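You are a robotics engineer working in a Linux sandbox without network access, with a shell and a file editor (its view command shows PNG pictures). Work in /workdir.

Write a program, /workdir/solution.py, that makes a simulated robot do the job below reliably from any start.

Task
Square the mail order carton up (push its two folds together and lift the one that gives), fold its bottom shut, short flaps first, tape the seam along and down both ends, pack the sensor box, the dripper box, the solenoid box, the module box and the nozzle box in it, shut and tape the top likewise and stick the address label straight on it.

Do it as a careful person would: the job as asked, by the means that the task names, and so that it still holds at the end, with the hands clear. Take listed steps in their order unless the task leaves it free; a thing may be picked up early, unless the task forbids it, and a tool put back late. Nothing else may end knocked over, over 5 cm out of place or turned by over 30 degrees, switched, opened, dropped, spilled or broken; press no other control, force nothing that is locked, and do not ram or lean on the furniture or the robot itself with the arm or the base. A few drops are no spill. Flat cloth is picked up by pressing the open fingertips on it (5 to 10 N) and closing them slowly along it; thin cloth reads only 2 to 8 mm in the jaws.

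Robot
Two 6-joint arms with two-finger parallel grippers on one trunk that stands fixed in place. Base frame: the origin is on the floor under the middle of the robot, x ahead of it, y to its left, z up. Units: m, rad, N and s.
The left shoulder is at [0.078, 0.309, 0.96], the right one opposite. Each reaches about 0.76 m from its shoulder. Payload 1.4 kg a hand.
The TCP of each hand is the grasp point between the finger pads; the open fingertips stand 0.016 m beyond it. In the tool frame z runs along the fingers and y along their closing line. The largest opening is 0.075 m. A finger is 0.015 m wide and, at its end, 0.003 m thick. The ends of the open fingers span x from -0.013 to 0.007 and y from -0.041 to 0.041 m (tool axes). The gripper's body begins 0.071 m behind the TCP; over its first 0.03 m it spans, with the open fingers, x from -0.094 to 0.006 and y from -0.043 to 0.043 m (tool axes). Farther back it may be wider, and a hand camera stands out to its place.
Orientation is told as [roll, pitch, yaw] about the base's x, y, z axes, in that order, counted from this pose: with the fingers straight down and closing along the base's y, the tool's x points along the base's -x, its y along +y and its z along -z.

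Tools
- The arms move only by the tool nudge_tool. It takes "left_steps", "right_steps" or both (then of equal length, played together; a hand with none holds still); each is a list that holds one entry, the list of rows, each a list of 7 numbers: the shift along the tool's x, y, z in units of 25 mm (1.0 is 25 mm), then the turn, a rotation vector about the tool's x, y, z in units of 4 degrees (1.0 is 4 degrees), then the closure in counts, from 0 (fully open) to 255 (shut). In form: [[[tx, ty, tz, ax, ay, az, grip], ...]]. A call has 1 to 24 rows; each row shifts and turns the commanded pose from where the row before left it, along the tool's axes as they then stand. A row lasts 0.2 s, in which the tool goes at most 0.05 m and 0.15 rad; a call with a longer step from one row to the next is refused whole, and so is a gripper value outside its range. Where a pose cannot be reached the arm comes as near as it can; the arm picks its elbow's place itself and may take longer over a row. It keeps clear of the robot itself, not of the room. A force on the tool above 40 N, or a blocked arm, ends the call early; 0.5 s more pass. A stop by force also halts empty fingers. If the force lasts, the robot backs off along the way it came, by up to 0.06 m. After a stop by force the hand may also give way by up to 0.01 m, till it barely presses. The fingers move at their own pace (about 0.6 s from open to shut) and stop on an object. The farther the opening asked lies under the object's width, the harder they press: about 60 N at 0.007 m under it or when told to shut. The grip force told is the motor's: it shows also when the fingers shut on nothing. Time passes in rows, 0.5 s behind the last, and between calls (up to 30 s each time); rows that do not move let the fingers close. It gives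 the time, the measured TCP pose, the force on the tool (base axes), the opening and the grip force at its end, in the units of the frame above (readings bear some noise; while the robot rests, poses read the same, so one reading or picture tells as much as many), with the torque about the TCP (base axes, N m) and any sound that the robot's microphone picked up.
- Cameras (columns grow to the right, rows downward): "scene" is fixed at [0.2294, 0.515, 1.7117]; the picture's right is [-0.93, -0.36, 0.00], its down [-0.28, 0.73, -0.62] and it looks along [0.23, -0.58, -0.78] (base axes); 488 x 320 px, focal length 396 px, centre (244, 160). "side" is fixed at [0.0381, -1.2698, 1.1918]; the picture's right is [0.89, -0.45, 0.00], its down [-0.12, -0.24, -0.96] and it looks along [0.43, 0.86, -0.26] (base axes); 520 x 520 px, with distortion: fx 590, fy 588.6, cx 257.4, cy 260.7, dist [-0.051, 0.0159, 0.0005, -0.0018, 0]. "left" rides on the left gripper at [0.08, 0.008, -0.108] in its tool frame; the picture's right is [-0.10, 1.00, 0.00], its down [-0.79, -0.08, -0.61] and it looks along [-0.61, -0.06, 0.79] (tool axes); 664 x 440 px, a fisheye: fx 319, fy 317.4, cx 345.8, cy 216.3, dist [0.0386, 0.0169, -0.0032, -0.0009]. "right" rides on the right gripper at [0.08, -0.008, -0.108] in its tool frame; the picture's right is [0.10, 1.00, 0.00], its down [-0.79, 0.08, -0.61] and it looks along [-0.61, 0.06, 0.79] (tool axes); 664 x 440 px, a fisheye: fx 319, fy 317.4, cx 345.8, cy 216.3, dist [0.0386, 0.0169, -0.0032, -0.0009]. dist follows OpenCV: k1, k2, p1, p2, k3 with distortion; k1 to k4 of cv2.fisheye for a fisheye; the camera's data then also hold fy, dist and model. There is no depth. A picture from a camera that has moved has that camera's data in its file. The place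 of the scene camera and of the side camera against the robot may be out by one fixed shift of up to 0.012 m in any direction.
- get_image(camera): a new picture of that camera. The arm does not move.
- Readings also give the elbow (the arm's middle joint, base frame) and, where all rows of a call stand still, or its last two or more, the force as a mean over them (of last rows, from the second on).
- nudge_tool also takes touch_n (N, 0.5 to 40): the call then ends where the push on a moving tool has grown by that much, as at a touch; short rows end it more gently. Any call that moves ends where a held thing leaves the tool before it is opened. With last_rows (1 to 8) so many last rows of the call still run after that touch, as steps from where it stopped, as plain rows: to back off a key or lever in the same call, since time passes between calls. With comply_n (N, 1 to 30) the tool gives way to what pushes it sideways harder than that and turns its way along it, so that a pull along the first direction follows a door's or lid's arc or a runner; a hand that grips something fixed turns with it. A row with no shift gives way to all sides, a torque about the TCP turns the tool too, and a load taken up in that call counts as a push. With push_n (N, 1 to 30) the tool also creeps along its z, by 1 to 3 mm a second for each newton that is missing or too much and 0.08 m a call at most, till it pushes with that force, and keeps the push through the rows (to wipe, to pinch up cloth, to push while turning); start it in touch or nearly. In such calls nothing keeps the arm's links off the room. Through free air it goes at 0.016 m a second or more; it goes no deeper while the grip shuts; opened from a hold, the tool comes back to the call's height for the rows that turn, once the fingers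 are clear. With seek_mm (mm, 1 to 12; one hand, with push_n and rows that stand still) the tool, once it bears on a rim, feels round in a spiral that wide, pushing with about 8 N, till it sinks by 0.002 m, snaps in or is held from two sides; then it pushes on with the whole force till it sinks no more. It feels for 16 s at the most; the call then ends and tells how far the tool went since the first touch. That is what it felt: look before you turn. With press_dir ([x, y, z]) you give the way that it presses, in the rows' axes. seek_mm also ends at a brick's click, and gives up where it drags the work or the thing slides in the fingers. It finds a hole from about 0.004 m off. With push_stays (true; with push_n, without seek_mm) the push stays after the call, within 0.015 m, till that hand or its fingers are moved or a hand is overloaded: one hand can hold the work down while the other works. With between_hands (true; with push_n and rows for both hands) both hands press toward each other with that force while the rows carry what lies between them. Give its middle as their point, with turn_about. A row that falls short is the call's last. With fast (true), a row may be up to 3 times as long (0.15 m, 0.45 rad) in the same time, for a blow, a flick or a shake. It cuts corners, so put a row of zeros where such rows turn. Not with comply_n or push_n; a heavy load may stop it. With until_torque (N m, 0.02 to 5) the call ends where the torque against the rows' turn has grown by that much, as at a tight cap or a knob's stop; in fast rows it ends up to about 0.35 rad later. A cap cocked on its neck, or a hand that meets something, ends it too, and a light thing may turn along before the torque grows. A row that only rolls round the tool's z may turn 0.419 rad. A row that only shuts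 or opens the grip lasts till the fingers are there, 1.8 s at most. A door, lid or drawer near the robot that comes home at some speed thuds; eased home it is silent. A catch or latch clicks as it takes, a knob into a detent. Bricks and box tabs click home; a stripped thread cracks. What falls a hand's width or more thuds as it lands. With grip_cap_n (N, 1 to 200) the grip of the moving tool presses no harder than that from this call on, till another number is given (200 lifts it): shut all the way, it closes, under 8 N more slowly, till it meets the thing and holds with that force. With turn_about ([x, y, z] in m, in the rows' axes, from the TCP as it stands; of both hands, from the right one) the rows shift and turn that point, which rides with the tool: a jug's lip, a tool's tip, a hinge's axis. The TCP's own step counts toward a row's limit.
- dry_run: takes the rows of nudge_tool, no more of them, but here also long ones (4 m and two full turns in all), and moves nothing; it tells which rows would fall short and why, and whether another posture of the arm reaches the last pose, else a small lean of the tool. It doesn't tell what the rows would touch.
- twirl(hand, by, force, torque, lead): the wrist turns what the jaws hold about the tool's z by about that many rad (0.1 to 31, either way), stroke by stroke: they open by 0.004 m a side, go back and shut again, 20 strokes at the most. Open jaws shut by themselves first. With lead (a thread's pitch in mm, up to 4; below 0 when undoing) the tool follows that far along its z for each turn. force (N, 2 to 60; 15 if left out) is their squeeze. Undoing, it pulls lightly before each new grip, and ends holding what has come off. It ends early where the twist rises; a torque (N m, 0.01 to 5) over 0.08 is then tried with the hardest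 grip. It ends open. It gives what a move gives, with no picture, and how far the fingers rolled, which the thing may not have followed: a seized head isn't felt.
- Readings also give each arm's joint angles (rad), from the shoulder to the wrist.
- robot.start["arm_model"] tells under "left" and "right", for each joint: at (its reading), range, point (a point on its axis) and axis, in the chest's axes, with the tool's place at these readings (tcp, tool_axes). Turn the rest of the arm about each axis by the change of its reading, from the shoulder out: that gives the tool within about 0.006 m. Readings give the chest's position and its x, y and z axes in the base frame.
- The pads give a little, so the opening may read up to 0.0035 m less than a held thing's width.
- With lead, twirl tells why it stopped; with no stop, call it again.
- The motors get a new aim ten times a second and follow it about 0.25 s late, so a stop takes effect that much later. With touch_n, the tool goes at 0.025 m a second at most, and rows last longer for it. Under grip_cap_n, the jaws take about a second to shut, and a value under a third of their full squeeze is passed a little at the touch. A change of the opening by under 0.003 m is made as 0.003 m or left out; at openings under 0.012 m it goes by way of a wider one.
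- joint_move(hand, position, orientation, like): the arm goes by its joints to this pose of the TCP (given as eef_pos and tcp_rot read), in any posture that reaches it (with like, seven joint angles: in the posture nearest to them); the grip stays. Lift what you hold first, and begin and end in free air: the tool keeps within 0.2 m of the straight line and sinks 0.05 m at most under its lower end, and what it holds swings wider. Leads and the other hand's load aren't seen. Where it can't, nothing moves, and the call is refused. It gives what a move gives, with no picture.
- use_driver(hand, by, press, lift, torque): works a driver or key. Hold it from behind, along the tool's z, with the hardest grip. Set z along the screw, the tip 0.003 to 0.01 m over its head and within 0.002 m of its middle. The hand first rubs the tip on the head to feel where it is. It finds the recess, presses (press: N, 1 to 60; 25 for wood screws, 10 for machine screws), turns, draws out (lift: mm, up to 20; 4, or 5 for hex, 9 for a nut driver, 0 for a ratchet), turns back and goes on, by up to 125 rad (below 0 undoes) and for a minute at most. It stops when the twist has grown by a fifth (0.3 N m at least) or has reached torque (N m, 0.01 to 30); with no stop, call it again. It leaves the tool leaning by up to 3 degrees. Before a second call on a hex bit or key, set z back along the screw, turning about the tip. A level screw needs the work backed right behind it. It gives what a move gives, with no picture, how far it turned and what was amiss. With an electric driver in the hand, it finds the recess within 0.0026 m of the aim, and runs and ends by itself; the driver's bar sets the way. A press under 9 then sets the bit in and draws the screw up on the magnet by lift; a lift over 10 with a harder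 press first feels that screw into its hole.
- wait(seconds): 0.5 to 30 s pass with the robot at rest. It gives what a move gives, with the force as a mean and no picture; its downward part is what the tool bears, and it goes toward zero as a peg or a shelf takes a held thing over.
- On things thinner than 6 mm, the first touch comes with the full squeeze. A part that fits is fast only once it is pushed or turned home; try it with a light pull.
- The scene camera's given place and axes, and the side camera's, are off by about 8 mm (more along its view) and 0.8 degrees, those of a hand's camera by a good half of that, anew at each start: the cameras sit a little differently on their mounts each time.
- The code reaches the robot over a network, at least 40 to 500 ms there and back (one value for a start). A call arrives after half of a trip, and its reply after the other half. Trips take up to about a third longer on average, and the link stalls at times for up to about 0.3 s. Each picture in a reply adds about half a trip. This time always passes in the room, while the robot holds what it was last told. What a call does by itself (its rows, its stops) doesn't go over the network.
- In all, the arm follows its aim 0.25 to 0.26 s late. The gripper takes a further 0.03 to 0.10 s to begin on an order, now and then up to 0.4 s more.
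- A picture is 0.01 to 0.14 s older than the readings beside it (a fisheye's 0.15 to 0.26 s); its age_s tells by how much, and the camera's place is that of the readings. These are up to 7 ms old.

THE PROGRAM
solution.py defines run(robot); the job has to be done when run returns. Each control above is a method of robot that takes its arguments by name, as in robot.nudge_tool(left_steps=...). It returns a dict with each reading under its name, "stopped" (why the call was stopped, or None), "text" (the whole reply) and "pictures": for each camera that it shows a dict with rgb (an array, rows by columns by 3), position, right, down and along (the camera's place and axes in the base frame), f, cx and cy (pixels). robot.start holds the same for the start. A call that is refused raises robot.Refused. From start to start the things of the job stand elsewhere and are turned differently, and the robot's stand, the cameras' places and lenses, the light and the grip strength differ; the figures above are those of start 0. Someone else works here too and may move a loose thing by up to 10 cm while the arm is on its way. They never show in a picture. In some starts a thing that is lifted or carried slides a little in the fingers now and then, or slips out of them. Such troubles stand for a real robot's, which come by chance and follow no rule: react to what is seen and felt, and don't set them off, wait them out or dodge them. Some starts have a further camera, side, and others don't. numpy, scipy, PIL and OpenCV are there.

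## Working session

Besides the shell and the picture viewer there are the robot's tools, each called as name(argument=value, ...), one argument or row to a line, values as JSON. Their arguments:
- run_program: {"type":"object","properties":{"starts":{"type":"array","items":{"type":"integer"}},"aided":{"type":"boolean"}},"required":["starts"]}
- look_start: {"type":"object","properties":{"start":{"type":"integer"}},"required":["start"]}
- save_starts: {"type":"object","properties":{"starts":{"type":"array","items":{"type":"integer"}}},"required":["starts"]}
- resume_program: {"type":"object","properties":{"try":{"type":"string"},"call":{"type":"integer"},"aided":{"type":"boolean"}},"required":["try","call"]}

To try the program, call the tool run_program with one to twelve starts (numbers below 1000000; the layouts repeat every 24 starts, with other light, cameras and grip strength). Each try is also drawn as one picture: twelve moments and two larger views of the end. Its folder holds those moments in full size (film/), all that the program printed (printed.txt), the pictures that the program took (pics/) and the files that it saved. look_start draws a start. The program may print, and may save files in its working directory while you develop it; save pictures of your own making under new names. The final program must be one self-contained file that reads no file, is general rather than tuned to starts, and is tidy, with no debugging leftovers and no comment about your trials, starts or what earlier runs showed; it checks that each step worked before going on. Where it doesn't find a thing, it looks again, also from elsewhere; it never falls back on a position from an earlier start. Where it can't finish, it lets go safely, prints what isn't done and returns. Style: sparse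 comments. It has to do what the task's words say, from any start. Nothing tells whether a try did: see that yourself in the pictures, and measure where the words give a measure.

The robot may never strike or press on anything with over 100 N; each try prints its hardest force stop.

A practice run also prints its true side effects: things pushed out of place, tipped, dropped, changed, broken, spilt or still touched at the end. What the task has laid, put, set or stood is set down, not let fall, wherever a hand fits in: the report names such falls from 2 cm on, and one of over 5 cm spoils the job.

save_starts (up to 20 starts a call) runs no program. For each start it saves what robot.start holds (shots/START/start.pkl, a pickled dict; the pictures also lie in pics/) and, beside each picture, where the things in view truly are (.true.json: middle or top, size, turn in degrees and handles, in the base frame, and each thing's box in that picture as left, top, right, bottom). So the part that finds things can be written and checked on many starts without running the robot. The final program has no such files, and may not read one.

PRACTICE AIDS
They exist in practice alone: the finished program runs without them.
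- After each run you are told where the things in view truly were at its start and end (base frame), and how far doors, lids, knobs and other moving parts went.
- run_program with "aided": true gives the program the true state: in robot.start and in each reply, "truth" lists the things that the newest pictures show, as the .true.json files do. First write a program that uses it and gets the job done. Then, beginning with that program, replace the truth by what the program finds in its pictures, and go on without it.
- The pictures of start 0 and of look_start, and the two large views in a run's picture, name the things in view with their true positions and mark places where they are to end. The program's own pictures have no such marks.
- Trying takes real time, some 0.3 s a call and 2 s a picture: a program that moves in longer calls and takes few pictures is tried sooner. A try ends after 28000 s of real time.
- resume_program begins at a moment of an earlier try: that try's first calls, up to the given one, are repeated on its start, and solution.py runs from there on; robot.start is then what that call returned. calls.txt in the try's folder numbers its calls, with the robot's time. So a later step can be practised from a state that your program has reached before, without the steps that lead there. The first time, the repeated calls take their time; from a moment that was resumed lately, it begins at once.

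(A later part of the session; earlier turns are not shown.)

```bash
cd /workdir && cat src/see.py
```

```text
# ---------------------------------------------------------------- finding things in pictures
# colours as log(R/G) and log(B/G), counted from the table's
COLOURS = [("table", 0, 0), ("grey", 0.13, -0.12), ("card", 0.33, -0.41), ("tape", 0.52, -0.7), ("red", 0.9, -0.13), ("red", 0.55, -0.13),
           ("blue", -0.3, 0.4), ("green", -0.5, -0.42), ("green", -0.2, -0.3), ("teal", -0.5, -0.09), ("yellow", 0.33, -0.95),
           ("yellow", 0.22, -0.6), ("purple", 0.33, 0.48)]
KINDS = [*dict.fromkeys(colour[0] for colour in COLOURS), "white", "dark", "hidden"]
KIND_OF = np.array([KINDS.index(colour[0]) for colour in COLOURS], np.uint8)[
    norm(grid(*[np.arange(-80, 80) / 50] * 2).T[:, None] - [colour[1:] for colour in COLOURS]).argmin(1)].reshape(160, 160)
TABLE_SPOTS = grid(np.linspace(0.38, 0.8, 30), np.linspace(-0.75, 0.35, 70), (TABLE,)).T


def worth(rest=-0.25, **given):
    """What a point of a model gains by falling on each kind of pixel."""
    return np.array([{"table": -1, "dark": 0, "hidden": 0, **given}.get(kind, rest) for kind in KINDS], np.float32)


def among(*kinds):
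    return np.isin(KINDS, kinds)


def table_colour(tone):
    """The table's colour in a picture that shows much of the carton too: the two lie a known step apart."""
    cells = tone[::3, ::3].reshape(-1, 3)
    counts = cv2.GaussianBlur(np.histogram2d(*cells[cells[:, 2] > 4.2, :2].T, 80, [[-0.8, 0.8]] * 2)[0], (0, 0), 1)
    both = counts * np.roll(counts, (-16, 20), (0, 1))
    return np.r_[np.array(divmod(both.argmax(), 80)) * 0.02 - 0.79, 5.0]


class Shot(View):
    """A picture whose pixels are sorted by colour; the robot, given as spheres, hides some."""

    def __init__(self, pic, T, spheres, tint=None):
        super().__init__(pic)
        self.T = T
        logs = np.log(cv2.GaussianBlur(self.rgb.astype(np.float32), (0, 0), 0.7) + 8)
        tone = logs @ np.array([[1, 0, 1 / 3], [-1, -1, 1 / 3], [0, 1, 1 / 3]], np.float32)
        uv = self.project(TABLE_SPOTS)
        table = self.sample(tone, uv[np.all((uv > 0) & (uv < self.size - 1), 1)])[0]
        self.tint = table_colour(tone) if tint is None else tint
        like = table[(norm(table[:, :2] - self.tint[:2]) < 0.05) & (table[:, 2] > 4.2)]
        if len(like) > 40:
            self.tint = np.median(like, 0)
        self.tone = tone - self.tint.astype(np.float32)
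        u, v, light = cv2.split(self.tone)
        self.kind = KIND_OF[tuple(np.clip(c * 50 + 80.5, 0, 159).astype(np.int16) for c in (u, v))]
        self.kind[(self.kind == 1) & (light > 0.08) | (self.kind < 2) & (logs[..., 0] > 5.49)] = KINDS.index("white")
        self.kind[(self.kind < 2) & (light < -0.6)] = KINDS.index("dark")
        self.kind[cv2.morphologyEx((self.kind == 0).astype(np.uint8), cv2.MORPH_TOPHAT, np.ones((5, 5))) > 0] = KINDS.index("grey")
        near = np.zeros_like(self.kind)
        for level, swell in ((1, 1.9), (2, 1.1)):
            for centre, p, radius in zip(self.project(spheres[0]), apply(inv(T), spheres[0]), spheres[1]):
                if p[2] > 0.3 * norm(p) and norm(p) > radius + 0.03:
                    cv2.circle(near, centre.astype(int).tolist(), int(self.f[0] * (swell * radius / norm(p) + 0.012 * (3 - level))), level, -1)
        self.kind[near + (self.kind == KINDS.index("dark")) > 1] = KINDS.index("hidden")
        self.kind[[0, -1]] = self.kind[:, [0, -1]] = KINDS.index("hidden")

    def kinds(self, uv):
        at = np.clip(uv + 0.5, 0, self.size - 1).astype(np.int32)
        return self.kind[at[..., 1], at[..., 0]]

    def edges(self, uv, normal, span, inside, rim):
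        """Looks along normals for an edge of a thing of the inside colours: gives its offset, its strength, and if it could show."""
        t = np.arange(-math.ceil(span.max()) - 3, math.ceil(span.max()) + 4.0)
        line = uv[:, None] + normal[:, None] * t[:, None]
        aside = normal[:, None, ::-1] * [1.0, -1.0]
        tone = sum(self.sample(self.tone, line + k * aside) for k in (-1.2, 0, 1.2)) / 3
        step = norm((tone[:, 3:-1] - tone[:, 1:-3]) * [1.5, 1.5, 1])
        before, here, after = step[:, :-2], step[:, 1:-1], step[:, 2:]
        kind, t = self.kinds(line), t[3:-3]
        blind = among("hidden", *["dark"] * (not inside[KINDS.index("white")]))[kind]
        inner, outer = inside[kind[:, :-6]] | inside[kind[:, 1:-5]], inside[kind[:, 6:]] & inside[kind[:, 5:-1]]
        fits = np.where(rim[:, None], inner & ~outer & ~blind[:, 6:], (inner | outer) & (kind[:, 3:-3] != len(KINDS) - 1))
        strength = np.minimum(here / 0.3, 1) * (fits & (here >= before) & (here >= after) & (np.abs(t) <= span[:, None]))
        rows, k = np.arange(len(uv)), np.argmax(strength / (1 + (t / span[:, None]) ** 2), 1)
        a, b, c = before[rows, k], here[rows, k], after[rows, k]
        middle = len(t) // 2
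        return t[k] + 0.5 * (a - c) / np.minimum(a - 2 * b + c, -1e-6), strength[rows, k], ~blind[:, middle:middle + 7:6].any(1)


def hit_depth(origin, dirs, poses, halves):
    """Distance along each ray to the nearest box (inf where it misses all)."""
    o = ((origin - poses[:, None, :3, 3]) @ poses[:, :3, :3])[:, 0].T[..., None]
    per = 1 / (np.moveaxis(poses[:, :3, :3], 2, 0) @ dirs.T + 1e-12)
    middle, half = -o * per, np.abs(halves.T[..., None] * per)
    near, far = (middle - half).max(0), (middle + half).min(0)
    return np.where((near <= far) & (far > 0), near, np.inf).min(0)


def edge_samples(halves, step):
    """Points along the boxes' edges: box index, place and direction in the box's frame."""
    parts = []
    for (box, half), a in itertools.product(enumerate(halves), range(3)):
        if half[a] > 0.005:
            n = max(2, int(2 * half[a] / step))
            pts = np.roll(grid((np.arange(n) + 0.5) / n * 2 - 1, (-1, 1), (-1, 1)).T, a, 1) * half
            parts.append((np.full(len(pts), box), pts, np.tile(np.eye(3)[a], (len(pts), 1))))
    return [np.concatenate(part) for part in zip(*parts)]


def place(poses, idx, pts):
    T = np.take(poses[..., :3, :], idx, -3)
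    return T[..., 0] * pts[:, :1] + T[..., 1] * pts[:, 1:2] + T[..., 2] * pts[:, 2:] + T[..., 3]


def in_view(shot, points, ahead, poses, halves):
    """Pixels, picture normals and distances of edge points, and which of them the boxes leave in view."""
    uv = shot.project(points)
    along = shot.project(ahead) - uv
    rays, far = unit(points - shot.T[:3, 3]), norm(points - shot.T[:3, 3])
    seen = np.all((uv > 4) & (uv < shot.size - 5), 1) & (norm(along) * far > 0.25 * shot.f[0] * norm(ahead - points))
    seen &= hit_depth(shot.T[:3, 3], rays, poses, halves) > far - 0.002
    return uv, unit(along[:, ::-1] * [1, -1] + 1e-9), far, seen


def scan(shots, points, gains, make, axes, count=1):
    """Searches a grid for poses at which the points fall well on their colours; gives the best few with their scores."""
    gains = np.broadcast_to(gains, (len(points), len(KINDS)))

    def score(X):
        T = make(X)
        P = points @ np.swapaxes(T[:, :3, :3], 1, 2) + T[:, None, :3, 3]
        return sum(gains[np.arange(len(points)), shot.kinds(shot.project(P))].mean(1) for shot in shots)

    cells, step = grid(*axes).T, np.array([axis[1] - axis[0] for axis in axes])
    moves, scores, found = grid(*[(-1, 0, 1)] * len(axes)).T * step, score(cells), []
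    for _ in range(count):
        X = cells[np.argsort(-scores)[:12]]
        for level in (2, 4):
            X = np.unique((X[:, None] + moves / level).reshape(-1, len(axes)), axis=0)
            rated = score(X)
            X = X[np.argsort(-rated)[:12]]
        found.append((X[0], rated.max()))
        scores[np.all(np.abs(cells - X[0]) < 2.1 * step, 1)] = -np.inf
    return found


def fit(shots, shape, halves, sigma, inside, spans, x=None, inner=False, step=0.008):
    """Fits the parameters of boxes to the edges in the shots; gives them, their information and the share of the outline found."""
    idx, pts, dirs = edge_samples(halves, step)
    prior = np.diag(np.asarray(sigma, float) ** -2)
    x = np.zeros(len(sigma)) if x is None else x
    for span in spans:
        poses = np.array([shape(x + 1e-4 * e) for e in np.eye(len(x) + 1, len(x), -1)])
        points, ahead = place(poses, idx, pts), place(poses[0], idx, pts + 0.002 * dirs)
        rows = []
        for shot in shots:
            uv, normal, far, seen = in_view(shot, points[0], ahead, poses[0], halves)
            k = np.flatnonzero(seen)
            if len(k) > 3:
                rays = shot.rays(uv[k] + normal[k] * np.array([0.1, 2.5, -0.1, -2.5])[:, None, None]).reshape(-1, 3)
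                plus, minus = np.isfinite(hit_depth(shot.T[:3, 3], rays, poses[0], halves)).reshape(2, 2, -1).any(1)
                normal[k[plus]] *= -1
                k, rim = k[inner | (plus != minus)], (plus != minus)[inner | (plus != minus)]
            if len(k) > 3:
                reach = np.maximum(span * shot.f[0] / far[k], 2.5)
                slopes = ((shot.project(points[1:, k]) - uv[k]) * normal[k]).sum(-1).T / 1e-4
                rows.append((slopes, reach, rim, *shot.edges(uv[k], normal[k], reach, inside, rim)))
        if not rows:
            return x, prior, 0.0
        J, reach, rim, offset, strength, open_view = (np.concatenate(column) for column in zip(*rows))
        dx = np.zeros(len(x))
        for share in (0.6, 0.4, 0.25, 0.25):
            scale = np.maximum(share * reach, 0.8)
            weight = strength * np.where(rim, 1, 0.4) / (scale ** 2 + (offset - J @ dx) ** 2) / (1 + ((offset - J @ dx) / scale) ** 2 / 4)
            info = (J.T * weight) @ J / 4 + prior
            dx = np.linalg.solve(info, J.T @ (weight * offset) / 4 - prior @ x)
        x = x + dx
    found = (strength > 0.3) & (np.abs(offset - J @ dx) < 0.6 * reach)
    return x, info, (found & rim & open_view).sum() / ((rim & open_view).sum() + 6)


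def planar(x):
    x = np.asarray(x, float)
    return pose(x[..., :3] * [1, 1, 0], rz(x[..., 2]))


def face_points(poses, halves, count):
    """Points strewn over the boxes' faces, the more the nearer to an edge."""
    rng = np.random.default_rng(1)
    areas = (np.prod(halves, -1, keepdims=True) / halves).ravel()
    box, axis = np.divmod(np.searchsorted(np.cumsum(areas) / areas.sum(), (np.arange(count) + 0.5) / count), 3)
    pts = np.sin(rng.uniform(-1.3, 1.3, (count, 3)))
    pts[np.arange(count), axis] = np.where(axis == 2, 1, np.sign(pts[np.arange(count), axis]))
    return place(np.asarray(poses), box, pts * np.asarray(halves)[box])


# ---------------------------------------------------------------- the things on the table
BOXES = {"sensor": ("blue", (0.085, 0.05, 0.04)), "dripper": ("green", (0.075, 0.048, 0.035)), "solenoid": ("red", (0.065, 0.045, 0.04)),
         "module": ("teal", (0.06, 0.042, 0.032)), "nozzle": ("yellow", (0.06, 0.04, 0.03))}
CARD_COLOURS, ON_CARD = among("card", "tape"), worth(-0.7, card=0.4, tape=0)
LABEL, LABEL_HIGH = np.array([0.057, 0.038]), TABLE + 0.075
FEEDER = pose([0.026, 0, -0.0375]), np.array([0.059, 0.06, 0.0375])
GUN_HIGH, HUB, HANDLE = TABLE + 0.029, (np.array([0.036, 0.008, 0.026]), 0.036), (pose([-0.089, -0.0175, 0]), np.array([0.063, 0.009, 0.015]))
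BOARD = pose([0, 0, 0], ry(-60 * D2R)) @ pose([0.15, 0, 0]), np.array([0.152, 0.212, 0.001])


def around(centre, reach, step):
    return centre + np.arange(-math.ceil(reach / step), math.ceil(reach / step) + 1) * step


def surest(finds):
    return max(finds, key=lambda found: found[-1])


def find(shots, parts, colours, points, gains, high, axes, guess, spans=(0.008, 0.004, 0.003)):
    """Finds a thing that stands on the table: its pose, its half sizes and how sure that is.

    Away from where it is expected, a find counts only as far as one picture shows the whole thing from near by.
    """
    poses, halves = (np.array(column) for column in zip(*parts))

    def settled(T):
        x, _, share = fit(shots, lambda x: T @ planar(x) @ poses, halves, (0.008, 0.008, 0.15), among(*colours), spans, step=0.005)
        T = T @ planar(x)
        if guess is not None and np.all(np.array(apart(T, guess)) < [0.015, 0.15]):
            return T, halves[0], 1.2 * share
        sight = max(np.mean(shot.kinds(shot.project(apply(T, points))) != KINDS.index("hidden"))
                    * min(1, shot.f[0] / norm(T[:3, 3] - shot.T[:3, 3]) / 600) ** 0.5 for shot in shots)
        return T, halves[0], share * min(1, sight / 0.85) ** 2

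    starts = [pose(high * EZ) @ planar(x) for x, _ in scan(shots, points, gains, lambda X: pose(high * EZ) @ planar(X), axes, 4)]
    return surest(settled(T) for T in starts + ([] if guess is None or abs(guess[2, 3] - high) > 0.001 else [guess]))


def area(centre, reach, step):
    return [around(c, r, step) for c, r in zip(centre, np.broadcast_to(reach, 2))]


def find_box(shots, name, centre, reach, guess=None, floor=TABLE):
    """Finds a box by its colour, on its bottom or, failing that, on a side or an end."""
    colour, size = BOXES[name]
    lump = face_points([np.eye(4)], [0.4 * np.array(size)], 33)
    spot, amount = scan(shots, lump, worth(0, table=0, **{colour: 1}), lambda X: pose(np.c_[X, np.full(len(X), floor + 0.02)]),
                        area(centre, reach, 0.015))[0]
    gains, finds = worth(-0.4, white=0.35, grey=0.2, **{colour: 0.5}), []
    for order in ((0, 1, 2), (0, 2, 1), (1, 2, 0)):
        half = np.take(size, order) / 2
        T, _, share = find(shots, [(np.eye(4), half)], (colour, "white"), face_points([np.eye(4)], [half], 100), gains, floor + half[2],
                           [*area(spot, 0.04, 0.008), np.arange(12) * math.pi / 12], guess, (0.012, 0.007, 0.004, 0.003))
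        finds.append((T, half, share * (amount > 0.08) - 0.1 * bool(finds)))
        if share > 0.75:
            break
    return surest(finds)


def find_gun(shots, centre, reach, guess=None):
    middle, radius = HUB
    ring = rz(np.arange(12) * math.pi / 6)[..., 0]
    hub = [(pose(middle, rz(k * math.pi / 6)), radius * np.array([0.975, 0.26, 0.03])) for k in range(6)]
    red = np.vstack([middle + 0.8 * radius * ring, face_points(*zip(HANDLE), 30)])
    gains = np.array([worth(red=1)] * len(red) + [worth(tape=1, card=0.7)] * len(ring))
    return find(shots, [HANDLE, *hub], ("red",), np.vstack([red, middle + 0.047 * ring]), gains, GUN_HIGH,
                [*area(centre, reach, 0.02), around(0, 3, 0.2)], guess)


def find_feeder(shots, centre, reach, guess=None):
    half = np.r_[LABEL, 0.0002]
    sheet, sides = face_points([np.eye(4)], [half], 50), face_points(*zip(FEEDER), 90)
    sides = sides[(sides[:, 2] < -0.04) & (sides[:, 0] > 0)]
    gains = np.array([worth(white=0.6, grey=0.3, dark=-0.3)] * len(sheet) + [worth(-0.5, dark=0.6, table=-0.7)] * len(sides))
    return find(shots, [(np.eye(4), half)], ("white",), np.vstack([sheet, sides]), gains, LABEL_HIGH,
                [*area(centre, reach, 0.02), around(0, 1.2, 0.2)], guess)


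def find_board(shots, centre, reach, guess=None):
    points = face_points(*zip(BOARD), 120)
    return find(shots, [BOARD], ("white",), points, worth(white=1, grey=0), TABLE,
                [*area(centre, reach, 0.03), around(0, 0.6, 0.15)], guess, (0.02, 0.01, 0.006))


def find_thing(shots, name, *where):
    if name in BOXES:
        return find_box(shots, name, *where)
    return {"gun": find_gun, "feeder": find_feeder, "board": find_board}[name](shots, *where)


def find_edge(shots, points, way, places):
    """Where the table begins, going one way from these points."""
    probe = np.vstack([points + off * way for off in (0.005, 0.015, 0.025, -0.005, -0.015, -0.025)])
    gains = np.repeat([worth(0, table=1), worth(0, table=-1)], len(probe) // 2, 0)
    return scan(shots, probe, gains, lambda X: pose(X * way), [places])[0][0][0]


def altered(carton, x):
    """The carton shifted, turned and sheared by the first four of x, and its upper flaps bent by the rest."""
    M, flaps = pose(carton.middle[:3, 3]), carton.flaps.copy()
    flaps[carton.upper, :len(x) - 4] += x[4:]
    carton = carton.but(shear=carton.shear + x[3], flaps=flaps)
    return carton.but(T=M @ planar(x) @ inv(M) @ carton.T)


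def flap_evidence(shots, carton, wall, angles):
    """How well the pictures bear out each of these angles of an upper flap."""
    end, (poses, halves) = carton.upper, carton.plates()
    k, out = 4 + 4 * end + wall, 2 * end - 1
    hinge = poses[wall] @ pose(out * halves[wall, 0] * EX)
    frames, wide = hinge @ pose(np.zeros(3), ry(-out * angles)), halves[k, 1]
    free, sides = grid((FLAP,), np.linspace(-0.92, 0.92, 18) * wide, (0,)).T, grid(np.linspace(0.03, FLAP, 7), (-wide, wide), (0,)).T
    local, dirs = np.vstack([free, sides]) * [out, 1, 1], np.repeat([EY, EX], [len(free), len(sides)], 0)
    points, ahead, inner = ((p @ np.swapaxes(frames[:, :3, :3], 1, 2) + frames[:, None, :3, 3]).reshape(-1, 3)
                            for p in (local, local + 0.002 * dirs, local * [0.93, 0.93, 1]))
    total = np.zeros(len(points))
    for shot in shots:
        uv, normal, far, seen = in_view(shot, points, ahead, np.delete(poses, k, 0), np.delete(halves, k, 0))
        if seen.any():
            span = np.maximum(0.003 * shot.f[0] / far[seen], 1.5)
            _, strength, open_view = shot.edges(uv[seen], normal[seen], span, CARD_COLOURS, np.zeros(seen.sum(), bool))
            total[seen] += (np.sqrt(strength) - 0.45) * open_view + 0.7 * np.minimum(ON_CARD[shot.kinds(shot.project(inner[seen]))], 0)
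    return total.reshape(len(angles), -1).mean(1)


def find_carton(shots, guess, reach, turn, bent=True):
    """The carton near where and how it is expected, and the share of its outline found."""
    halves = guess.plates()[1]
    springy = bent and not guess.stands and not guess.taped and guess.shear > FLAT
    open_top = guess.stands and guess.taped <= guess.upper
    sigma = [0.015, 0.015, 0.1, 0.2 if springy else 1e-4 if guess.shear == FLAT else 0.04]

    def scanned(carton):
        M = pose(carton.middle[:3, 3])
        points = face_points(inv(M) @ carton.plates()[0], halves, 240)
        x, score = scan(shots, points, ON_CARD, lambda X: M @ planar(X), [*area((0, 0), reach, 0.024), around(0, turn, 0.14)])[0]
        return altered(carton, np.r_[x, 0]), score

    def fitted(carton, sigma, spans, inner=False):
        x, _, share = fit(shots, lambda x: altered(carton, x).plates()[0], halves, sigma, CARD_COLOURS, spans, inner=inner)
        return altered(carton, x), share

    shears = np.unique(np.maximum(guess.shear + np.array([0, -0.3, 0.3, -0.6, -0.9, -3] if springy else [0]), FLAT))
    starts = guess, surest(scanned(guess.but(shear=shear)) for shear in shears)[0]
    carton = surest(fitted(start, sigma, (0.016, 0.008, 0.005)) for start in starts)[0]
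    if open_top and bent:
        angles = np.arange(-21, 142, 3) * D2R
        for wall in (0, 2, 1, 3) * 2:
            doubt = np.minimum(((angles - guess.flaps[guess.upper, wall]) / 0.6) ** 2, 1)
            carton = carton.folded(carton.upper, (wall,), angles[np.argmax(flap_evidence(shots, carton, wall, angles) - 0.15 * doubt)])
    carton, share = fitted(carton, sigma + [0.05] * 4 * open_top, (0.008, 0.004, 0.003), carton.stands)
    return carton.but(shear=FLAT) if carton.shear < 0.12 else carton, share


def tape_contrast(shot, S, along, up, normal):
    """How much the seam's band differs from the card beside it on a patch of the shut carton; 0 where that isn't in view."""
    x, z, y = grid(along, up, (-0.042, -0.035, -0.01, 0, 0.01, 0.035, 0.042))
    points, band = apply(S, np.c_[x, y, z]), np.abs(y) < 0.02
    uv = shot.project(points)
    seen = ~among("dark", "hidden")[shot.kinds(uv)] & (unit(shot.T[:3, 3] - points) @ S[:3, :3] @ normal > 0.15)
    if min((seen & band).sum(), (seen & ~band).sum()) < 6:
        return 0.0
    tone = shot.sample(shot.tone, uv)[0]
    return norm(np.median(tone[seen & band], 0) - np.median(tone[seen & ~band], 0))
```

```bash
cd /workdir && cat src/arm.py
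```

```text
# ---------------------------------------------------------------- arms
LEADS = np.array([[0.0] * 6, [0.006, 0.025, 0.017, 0.022, 0.018, 0.016], [-0.006, -0.028, -0.027, -0.023, -0.018, -0.016]])
FINE = np.array([0.0015, 0.0015, 0.002, 0.003, 0.004, 0.006])
STIFF = np.array([80.0, 80.0, 80.0, 10.0, 10.0, 10.0])
# calibration: joint zeros, camera mount, sag per N m, gear play, arm mount
CAL_MEAN = np.r_[np.zeros(12), 0, 0.0004, 0.0004, 0.008, 0.012, 0, -0.003, -0.001, -0.0006, -0.0013, -0.0017, -0.0015,
                 0, 0, -0.003, -0.002, -0.015, 0]
CAL_SIGMA = np.r_[0.008, 0.02, 0.025, 0.05, 0.035, 0.06, [0.003] * 3, [0.005] * 3, 1e-4, 0.0008, 0.001, 0.002, 0.003,
                  1e-4, [0.0007] * 6, [0.012] * 2, 0.005, 0.004, 0.008, 0.002]
# spheres (x, y, z, radius) that fill a finger, counted from its pad, and the rest of the hand
FINGER = np.array([[0, 0.002, 0.012, 0.004], [-0.003, 0.003, -0.002, 0.007], [-0.008, 0.006, -0.02, 0.011],
                   [-0.014, 0.008, -0.037, 0.014], [-0.009, 0.011, -0.055, 0.014], [-0.036, 0.008, -0.052, 0.015],
                   [-0.06, 0.006, -0.058, 0.012], [-0.084, 0.004, -0.061, 0.010]])
FINGER_HULL = np.array([[x, y * w, -0.074] for x, w in ((0.005, 0.024), (-0.094, 0.01)) for y in (-1, 1)])
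PALM = np.array([[x, y, -0.083, 0.02] for x in (-0.012, -0.044, -0.076) for y in (-0.026, 0.026)]
                + [[-0.044, 0, z, 0.033] for z in (-0.11, -0.14, -0.172)]
                + [[0.01, 0, -0.13, 0.01], [0.045, 0, -0.128, 0.01], [0.088, 0, -0.122, 0.02]])
TRUNK = [(pose([0.045, 0, 0.865]), np.array([0.13, 0.425, 0.045])), (pose([-0.04, 0, 1.3]), np.array([0.05, 0.05, 0.45]))]


def camera_mount(hand):
    s = SIDE[hand]
    along = unit([-0.609, -0.0595 * s, 0.791])
    return pose([0.0797, 0.0083 * s, -0.108], frame(along, x=[-0.0975 * s, 0.9952, 0.0005]))


def load_torques(points, axes, at, force):
    return (np.cross(axes, at[..., None, :] - points) * force).sum(-1)


def weight_torques(hand, q, load=None):
    """Joint torques from the arm's own weight and from a held load (mass, place in the tool's frame)."""
    pts, axes, T = chain(hand, q)
    p1, p2, p3, p4 = np.moveaxis(pts, -2, 0)[1:5]
    parts = [(1, (p1 + p2) / 2, 1.0), (2, p2 * 0.55 + p3 * 0.45, 1.0), (3, (p3 + p4) / 2, 0.45), (4, p4, 0.4),
             (5, p4 + T[..., :3, 2] * 0.07, 0.65)]
    if load:
        parts.append((5, T[..., :3, 3] + T[..., :3, :3] @ load[1], load[0]))
    return sum(load_torques(pts, axes, p, -9.81 * m * EZ) * (np.arange(6) <= j) for j, p, m in parts)


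def arm_mount(hand, cal):
    base = pose([0.06, 0.3 * SIDE[hand], 0.92])
    return base @ small(cal[24:30]) @ inv(base)


def true_pose(hand, cal, q, tau, play):
    return arm_mount(hand, cal) @ fk(hand, q + cal[:6] + cal[12:18] * tau + cal[18:24] * play)


class Arm:
    def __init__(self, hand):
        self.hand, self.side = hand, SIDE[hand]
        self.base = np.array([0.06, 0.3 * self.side, 0.96])
        self.cal = CAL_MEAN.copy()
        self.grip, self.gap = 0.0, 0.075
        self.load = self.push = self.holds = self.held = None
        self.point = TIP * EZ
        self.q = self.q_cmd = self.wanted = self.goal = None
        self.synced = False
        self.play, self.way = np.zeros(6), np.zeros(6, int)
        self.leads = LEADS.copy()
        self.force = np.zeros(3)

    def read(self, reply):
        q = joints_of(self.hand, reply[self.hand + "_joint angles"])
        if self.q is not None:
            self.play = np.clip(self.play + (q - self.q) / 0.004, -1, 1)
        self.q = q
        self.gap = reply[self.hand + "_finger_gap"]
        self.force = np.array(reply[self.hand + "_contact_force"])

    def state(self):
        return self.q, weight_torques(self.hand, self.q, self.load) + self.push_torques(self.q), self.play

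    def push_torques(self, q):
        if self.push is None:
            return 0.0
        pts, axes, T = chain(self.hand, q)
        return load_torques(pts, axes, T[..., :3, 3] + T[..., :3, :3] @ self.point, -self.push)

    def at(self, q):
        return true_pose(self.hand, self.cal, q, weight_torques(self.hand, q, self.load), 0.0)

    @property
    def T(self):
        return true_pose(self.hand, self.cal, *self.state())

    @property
    def tip(self):
        return apply(self.T, TIP * EZ)

    @property
    def mount(self):
        return camera_mount(self.hand) @ small(self.cal[6:12])

    def release(self):
        self.load = self.holds = self.held = None

    def heading(self, p):
        return math.atan2(p[1] - self.base[1], p[0] - self.base[0])

    def solve(self, T):
        """Joint readings at which the tool truly has this pose, and their margin to the limits."""
        q, stretch = ik(self.hand, inv(arm_mount(self.hand, self.cal)) @ T)
        q = q - self.cal[:6] - self.cal[12:18] * (weight_torques(self.hand, q, self.load) + self.push_torques(q))
        return q, np.minimum(np.minimum(q - Q_LO, Q_HI - q).min(-1), 8 * (stretch - 0.004))

    def body(self, q, gap=None):
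        """Centres and radii of spheres that fill the arm and what it holds; the fingertips come first."""
        pts, axes, T = chain(self.hand, q + self.cal[:6])
        finger = FINGER + [0, (self.gap if gap is None else gap) / 2, 0, 0]
        local = [np.stack([finger, finger * [1, -1, 1, 1]], 1).reshape(-1, 4), PALM]
        local = np.vstack(local + ([] if self.held is None else [self.held]))
        p1, p2, p3, p4 = np.moveaxis(pts, -2, 0)[1:5]
        knee = p2 + FORE_UP * unit(np.cross(p3 - p2, axes[..., 1, :]))
        links = [(p4 - 0.062 * axes[..., 4, :], 0.042), (p3, 0.046), (p2, 0.056), (knee, 0.046)]
        links += [(p3 + (knee - p3) * t, 0.032) for t in (0.2, 0.4, 0.6, 0.8)]
        links += [(p1 + (p2 - p1) * t, 0.045) for t in (0.25, 0.5, 0.75)]
        centres = np.concatenate([local[:, :3] @ np.swapaxes(T[..., :3, :3], -1, -2) + T[..., None, :3, 3],
                                  np.stack([p for p, _ in links], -2)], -2)
        return apply(arm_mount(self.hand, self.cal), centres), np.r_[local[:, 3], [r for _, r in links]]

    def sag(self, q):
        return (weight_torques(self.hand, q, self.load) - weight_torques(self.hand, q) + self.push_torques(q)) / STIFF

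    def commands(self, qs):
        """Motor aims that lead the wanted joint path by the friction's lag and by the give under load and push."""
        qs = np.array(qs)
        leads, here = [], self.q
        for q in qs:
            moves = np.abs(q - here) > FINE
            self.way = np.where(moves, np.sign(q - here), self.way).astype(int)
            here = np.where(moves, q, here)
            leads.append(self.leads[self.way, np.arange(6)])
        self.wanted = qs[-1]
        return np.clip(qs + leads - self.sag(qs), Q_LO + 0.005, Q_HI - 0.005)

    def learn(self, gain):
        """Corrects the leads by what a move through free air has left over."""
        self.leads[self.way, np.arange(6)] += gain * np.clip(self.wanted - self.q, -0.02, 0.02)
        self.leads = np.clip(self.leads, LEADS - 0.025, LEADS + 0.025)

    @property
    def astray(self):
        return bool(np.any(np.array(apart(fk(self.hand, self.wanted), fk(self.hand, self.q))) > [0.017, 0.06]))

    @property
    def miss(self):
        return norm(apply(self.T, self.point) - apply(self.goal, self.point))


def closure(gap):
    return float(np.clip(255 * (1 - gap / 0.075), 0, 255))


def between_joints(a, b, t):
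    return a + (b - a) * t


def box_distance(points, boxes):
    """Signed distance from points to the nearest of the boxes, given as pairs of pose and half sizes."""
    nearest = np.full(points.shape[:-1], 1.0)
    for T, half in boxes:
        d = np.abs((points - T[:3, 3]) @ T[:3, :3]) - half
        nearest = np.minimum(nearest, norm(np.maximum(d, 0)) + np.minimum(d.max(-1), 0))
    return nearest


class Robot:
    """Moves both arms along paths of true tool poses."""

    def __init__(self, link):
        self.link = link
        self.left, self.right = Arm("left"), Arm("right")
        self.arms = (self.left, self.right)
        self.rng = np.random.default_rng(0)
        self.snapped = False
        self.read(link.start)

    def other(self, arm):
        return self.right if arm is self.left else self.left

    def read(self, reply):
        for arm in self.arms:
            arm.read(reply)
        self.snapped |= "snap" in reply.get("text", "")
        return reply

    def sync(self, arm):
        """Sets the motors' aim to where the arm is."""
        arm.push, arm.wanted = None, np.clip(arm.q, Q_LO + 0.01, Q_HI - 0.01)
        T = fk(arm.hand, arm.wanted - arm.sag(arm.wanted))
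        angles = Rot.from_matrix(T[:3, :3] @ DOWN).as_euler("xyz")
        try:
            self.read(self.link.joint_move(hand=arm.hand, position=T[:3, 3].tolist(), orientation=angles.tolist()))
            arm.q_cmd, arm.synced = ik(arm.hand, T)[0], True
        except self.link.Refused:
            print('   sync refused')  #dev
            arm.q_cmd, arm.synced = arm.q, False
        arm.goal = arm.T

    def play(self, paths, hold=1, grips=None):
        """Plays joint paths of equal length, one entry a row."""
        aims = {arm: np.vstack([arm.q_cmd, arm.commands(qs)]) for arm, qs in paths.items()}
        count = len(next(iter(aims.values())))
        parts = np.ones(count - 1)
        for arm, qs in aims.items():
            T = fk(arm.hand, qs)
            D = inv(T[:-1]) @ T[1:]
            parts = np.maximum(parts, np.ceil(np.maximum(norm(D[:, :3, 3]) / 0.044, norm(logr(D[:, :3, :3])) / 0.13)))
        at = np.r_[np.concatenate([i + np.arange(n) / n for i, n in enumerate(parts)]), [count - 1] * (hold + 1)]
        rows = {}
        for arm, qs in aims.items():
            aims[arm] = np.array([np.interp(at, np.arange(count), joint) for joint in qs.T]).T
            T = fk(arm.hand, aims[arm])
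            D = inv(T[:-1]) @ T[1:]
            rows[arm] = np.c_[D[:, :3, 3] / 0.025, logr(D[:, :3, :3]) / (4 * D2R), np.full(len(D), arm.grip)]
            if grips and arm in grips:
                rows[arm][-hold - 2:, 6] = arm.grip = closure(grips[arm])
        for k in range(0, len(at) - 1, 24):
            reply = self.read(self.link.nudge_tool(**{a.hand + "_steps": [rows[a][k:k + 24].tolist()] for a in rows}))
            for arm in rows:
                arm.q_cmd = aims[arm][k + 1:k + 25][-1]
            if reply["stopped"] or "short" in reply["text"]:
                print("stopped:", reply["stopped"], [l[:200] for l in reply["text"].split("\n") if "short" in l], [(a.hand, a.q.round(2), a.force) for a in rows])  #dev
                for arm in self.arms:
                    self.sync(arm)
                raise Failed("a move was stopped")

    def follow(self, ways, speed=0.12, hold=1, grips=None):
        """Moves through tool poses on straight lines; two hands go through their lists in step."""
        ways = {arm: [arm.goal, *np.reshape(w, (-1, 4, 4))] for arm, w in ways.items()}
        poses = {arm: [] for arm in ways}
        for i in range(1, max(len(w) for w in ways.values())):
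            legs = {arm: (w[min(i, len(w)) - 1], w[min(i, len(w) - 1)]) for arm, w in ways.items()}
            n = max(1, *(math.ceil(max(d, a / 4) / speed / 0.2 - 0.1) for d, a in (apart(*g) for g in legs.values())))
            for arm, (A, B) in legs.items():
                poses[arm] += [between(A, B, (k + 1) / n) for k in range(n)]
        paths = {}
        for arm, w in poses.items():
            paths[arm], margin = arm.solve(np.array(w))
            if margin.min() < -0.2:
                raise Failed("a pose is out of the %s arm's reach" % arm.hand)
            if margin.min() < 0: print('   reach', arm.hand, margin.min().round(2), paths[arm][margin.argmin()])  #dev
        for arm, w in ways.items():
            arm.goal = w[-1]
        return self.play(paths, hold, grips)

    def settle(self, *arms, hold=2):
        """Takes up what is left between the tools and their goals."""
        return self.play({arm: [arm.solve(arm.goal)[0]] for arm in arms}, hold)

    def realign(self, arm):
        """Clears what the motors' aim has strayed by."""
        print('   astray', self.link.n, arm.hand, np.round(apart(fk(arm.hand, arm.wanted), fk(arm.hand, arm.q)), 3), arm.wanted - arm.q, arm.force)  #dev
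        goal = arm.goal
        self.sync(arm)
        arm.goal = goal

    def refine(self, *arms, within=0.0015):
        """Brings tools that touch nothing close to their goals."""
        for _ in range(3):
            arms = [arm for arm in arms if arm.miss > within]
            if not arms:
                break
            for arm in arms:
                if arm.astray:
                    self.realign(arm)
                else:
                    arm.learn(0.8)
            self.settle(*arms, hold=1)

    def jaws(self, gaps, **options):
        for arm, gap in gaps.items():
            arm.grip = closure(gap)
        self.read(self.link.nudge_tool(**{a.hand + "_steps": [[[0.0] * 6 + [a.grip]] * 2] for a in gaps}, **options))

    def rooms(self, arm, q, avoid, touch=(), gap=None, partner=True):
        """Room between each sphere of the arm and the boxes to avoid, those that its fingertips may touch, and the other arm."""
        centres, radii = arm.body(q, gap)
        far = box_distance(centres, avoid)
        if len(avoid):
            hand = centres[..., :-11, :]
            own = np.minimum(norm(hand - arm.base + 0.01 * EZ) - 0.078, norm(hand[..., None, :] - centres[..., None, -3:, :]).min(-1) - 0.04)
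            far[..., :-11] = np.minimum(far[..., :-11], own)
            far[..., :-3] = np.minimum(far[..., :-3], box_distance(centres[..., :-3, :], TRUNK))
        far[..., 4:] = np.minimum(far[..., 4:], box_distance(centres[..., 4:, :], touch) + 0.006)
        if partner is not False:
            other = self.other(arm)
            spots, size = other.body(other.q if partner is True else partner)
            d = (centres ** 2).sum(-1)[..., None] + (spots ** 2).sum(-1) - 2 * centres @ spots.T
            far = np.minimum(far, (np.sqrt(np.maximum(d, 0)) - size).min(-1) - 0.01)
        return far - radii

    def clearance(self, arm, q, avoid, touch=(), gap=None, partner=True):
        return self.rooms(arm, q, avoid, touch, gap, partner).min(-1)

    def rate(self, arm, options, avoid, touch=(), gap=None, partner=True, keep=600, cost=0.0):
        """Scores rows of tool poses by their worst joint margin and room; 1 is ample, below 0 won't do."""
        q, margin = arm.solve(options)
        score = np.minimum(margin.min(-1) / 0.2, 1)
        best = np.argsort(cost - score)[:keep]
        best = best[score[best] > -0.5]
        room = np.full(len(score), -9.0)
        room[best] = self.clearance(arm, q[best], avoid, touch, gap, partner).min(-1) / 0.015
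        return np.where(score > -0.5, np.minimum(score, room), score - 9)

    def choose(self, arm, options, avoid, touch=(), gap=None, partner=True, cost=0.0, what="a move"):
        score = self.rate(arm, options, avoid, touch, gap, partner, cost=cost)
        k = np.argmax(score - cost - 10 * (score < -0.3))
        if score[k] < 0.6: print('   tight', what, arm.hand, score[k].round(2), arm.solve(options[k])[1].min().round(2))  #dev
        if score[k] < -0.3:
            raise Failed("the %s arm has no posture for %s" % (arm.hand, what))
        return k

    def thread(self, arm, options, avoid, touch, gap, partner=None, cost=0.0, what="a move"):
        """Picks one tool pose for each waypoint, so that all have room and each lies near the one before."""
        layers = []
        for k, poses in enumerate(options):
            score = self.rate(arm, poses[:, None], avoid[k], touch[k], gap, False if partner is None else partner[k], 900)
            price = np.broadcast_to(cost, options.shape[:2])[k] + 2 * (1 - score) ** 2
            best = np.argsort(price)[:400]
            q, total, back = arm.solve(poses[best])[0], price[best], None
            if layers:
                step = ((q[:, None] - layers[-1][1]) ** 2).sum(-1)
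                sums = layers[-1][2] + 2 * step + 4 * step ** 2
                total, back = total + sums.min(1), sums.argmin(1)
            layers.append((best, q, total, back, score[best]))
        i, way, worst = layers[-1][2].argmin(), [], 1.0
        for poses, (best, _, _, back, score) in zip(options[::-1], layers[::-1]):
            way.append(poses[best[i]])
            worst, i = min(worst, score[i]), i if back is None else back[i]
        if worst < 0.3: print('   tight', what, arm.hand, round(worst, 2))  #dev
        if worst < -0.4:
            raise Failed("the %s arm has no posture for %s" % (arm.hand, what))
        return np.array(way[::-1])

    def route(self, arm, end, avoid, gap):
        """Joint waypoints to the end that keep clear of things, from two trees grown toward each other."""
        ends = np.array([arm.q, end])
        own = self.rooms(arm, ends, avoid, gap=gap)
        if own[1].min() < -0.008:
            raise Failed("the %s arm's place is taken" % arm.hand)

        def advance(a, b):
            qs = a + (b - a) * np.linspace(0, 1, 3 + int(np.abs(b - a).max() / 0.05))[:, None]
            near = np.abs(qs[:, None] - ends).max(-1)[..., None]
            need = np.minimum(room, (np.minimum(own, room) - 0.003 + 0.05 * near).min(1))
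            blocked = np.flatnonzero(np.any(self.rooms(arm, qs, avoid, gap=gap) < need, 1))
            return (b, True) if not len(blocked) else (qs[max(0, blocked[0] - 2)], False)

        def extend(tree, q):
            parent = min(tree, key=lambda node: norm(node[-1] - q))
            q, arrived = advance(parent[-1], q)
            if arrived or norm(q - parent[-1]) > 0.05:
                tree.append(parent + [q])
                return tree[-1], arrived
            return parent, False

        for room in (0.025, 0.016, 0.009, 0.003):
            if advance(*ends)[1]:
                return [end]
            trees = [[[q]] for q in ends]
            for i in range(300):
                side = i % 2
                q = between_joints(ends[side], ends[1 - side], self.rng.random() ** 2)
                q = q + self.rng.normal(size=6) * [0.3, 0.4, 0.4, 0.4, 0.3, 0.3] + [0, -0.3, 0, 0, 0, 0]
                first = extend(trees[side], np.clip(q, Q_LO + 0.1, Q_HI - 0.1))[0]
                second, met = extend(trees[1 - side], first[-1])
                if met:
                    path = (first + second[-2::-1])[::1 - 2 * side]
                    for _ in range(40):
                        (j, s), (k, t) = (divmod(x, 1) for x in np.sort(self.rng.random(2)) * (len(path) - 1))
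                        j, k = int(j), int(k)
                        a, b = between_joints(*path[j:j + 2], s), between_joints(*path[k:k + 2], t)
                        if k > j and advance(a, b)[1]:
                            path = path[:j + 1] + [a, b] + path[k + 1:]
                    return path[1:]
        raise Failed("the %s arm finds no free way" % arm.hand)

    def go(self, arm, T, avoid, gap=None, hold=1):
        """Moves to a tool pose by the joints, round whatever is in the way, the slower the nearer."""
        if arm.astray:
            self.realign(arm)
        end = np.clip(arm.solve(T)[0], Q_LO + 0.02, Q_HI - 0.02)
        early = gap is not None and self.clearance(arm, arm.q, avoid, gap=gap) > 0.008
        corners = np.array([arm.q] + self.route(arm, end, avoid, gap if early else arm.gap))
        if early:
            arm.grip = closure(gap)
        path = np.vstack([*(np.linspace(a, b, 1 + int(norm(b - a) / 0.04), endpoint=False) for a, b in zip(corners, corners[1:])), end])
        pace = np.clip(0.04 + 2.2 * self.clearance(arm, path[1:], avoid), 0.06, 0.14)
        rows = np.r_[0, np.cumsum(np.abs(np.diff(path, axis=0)).max(-1) / pace + 1e-6)]
        at = np.linspace(0, rows[-1], math.ceil(rows[-1]) + 1)[1:]
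        arm.goal = T
        self.play({arm: np.array([np.interp(at, rows, joint) for joint in path.T]).T}, hold, None if gap is None else {arm: gap})
        if arm.astray:
            self.realign(arm)
            self.settle(arm)
```

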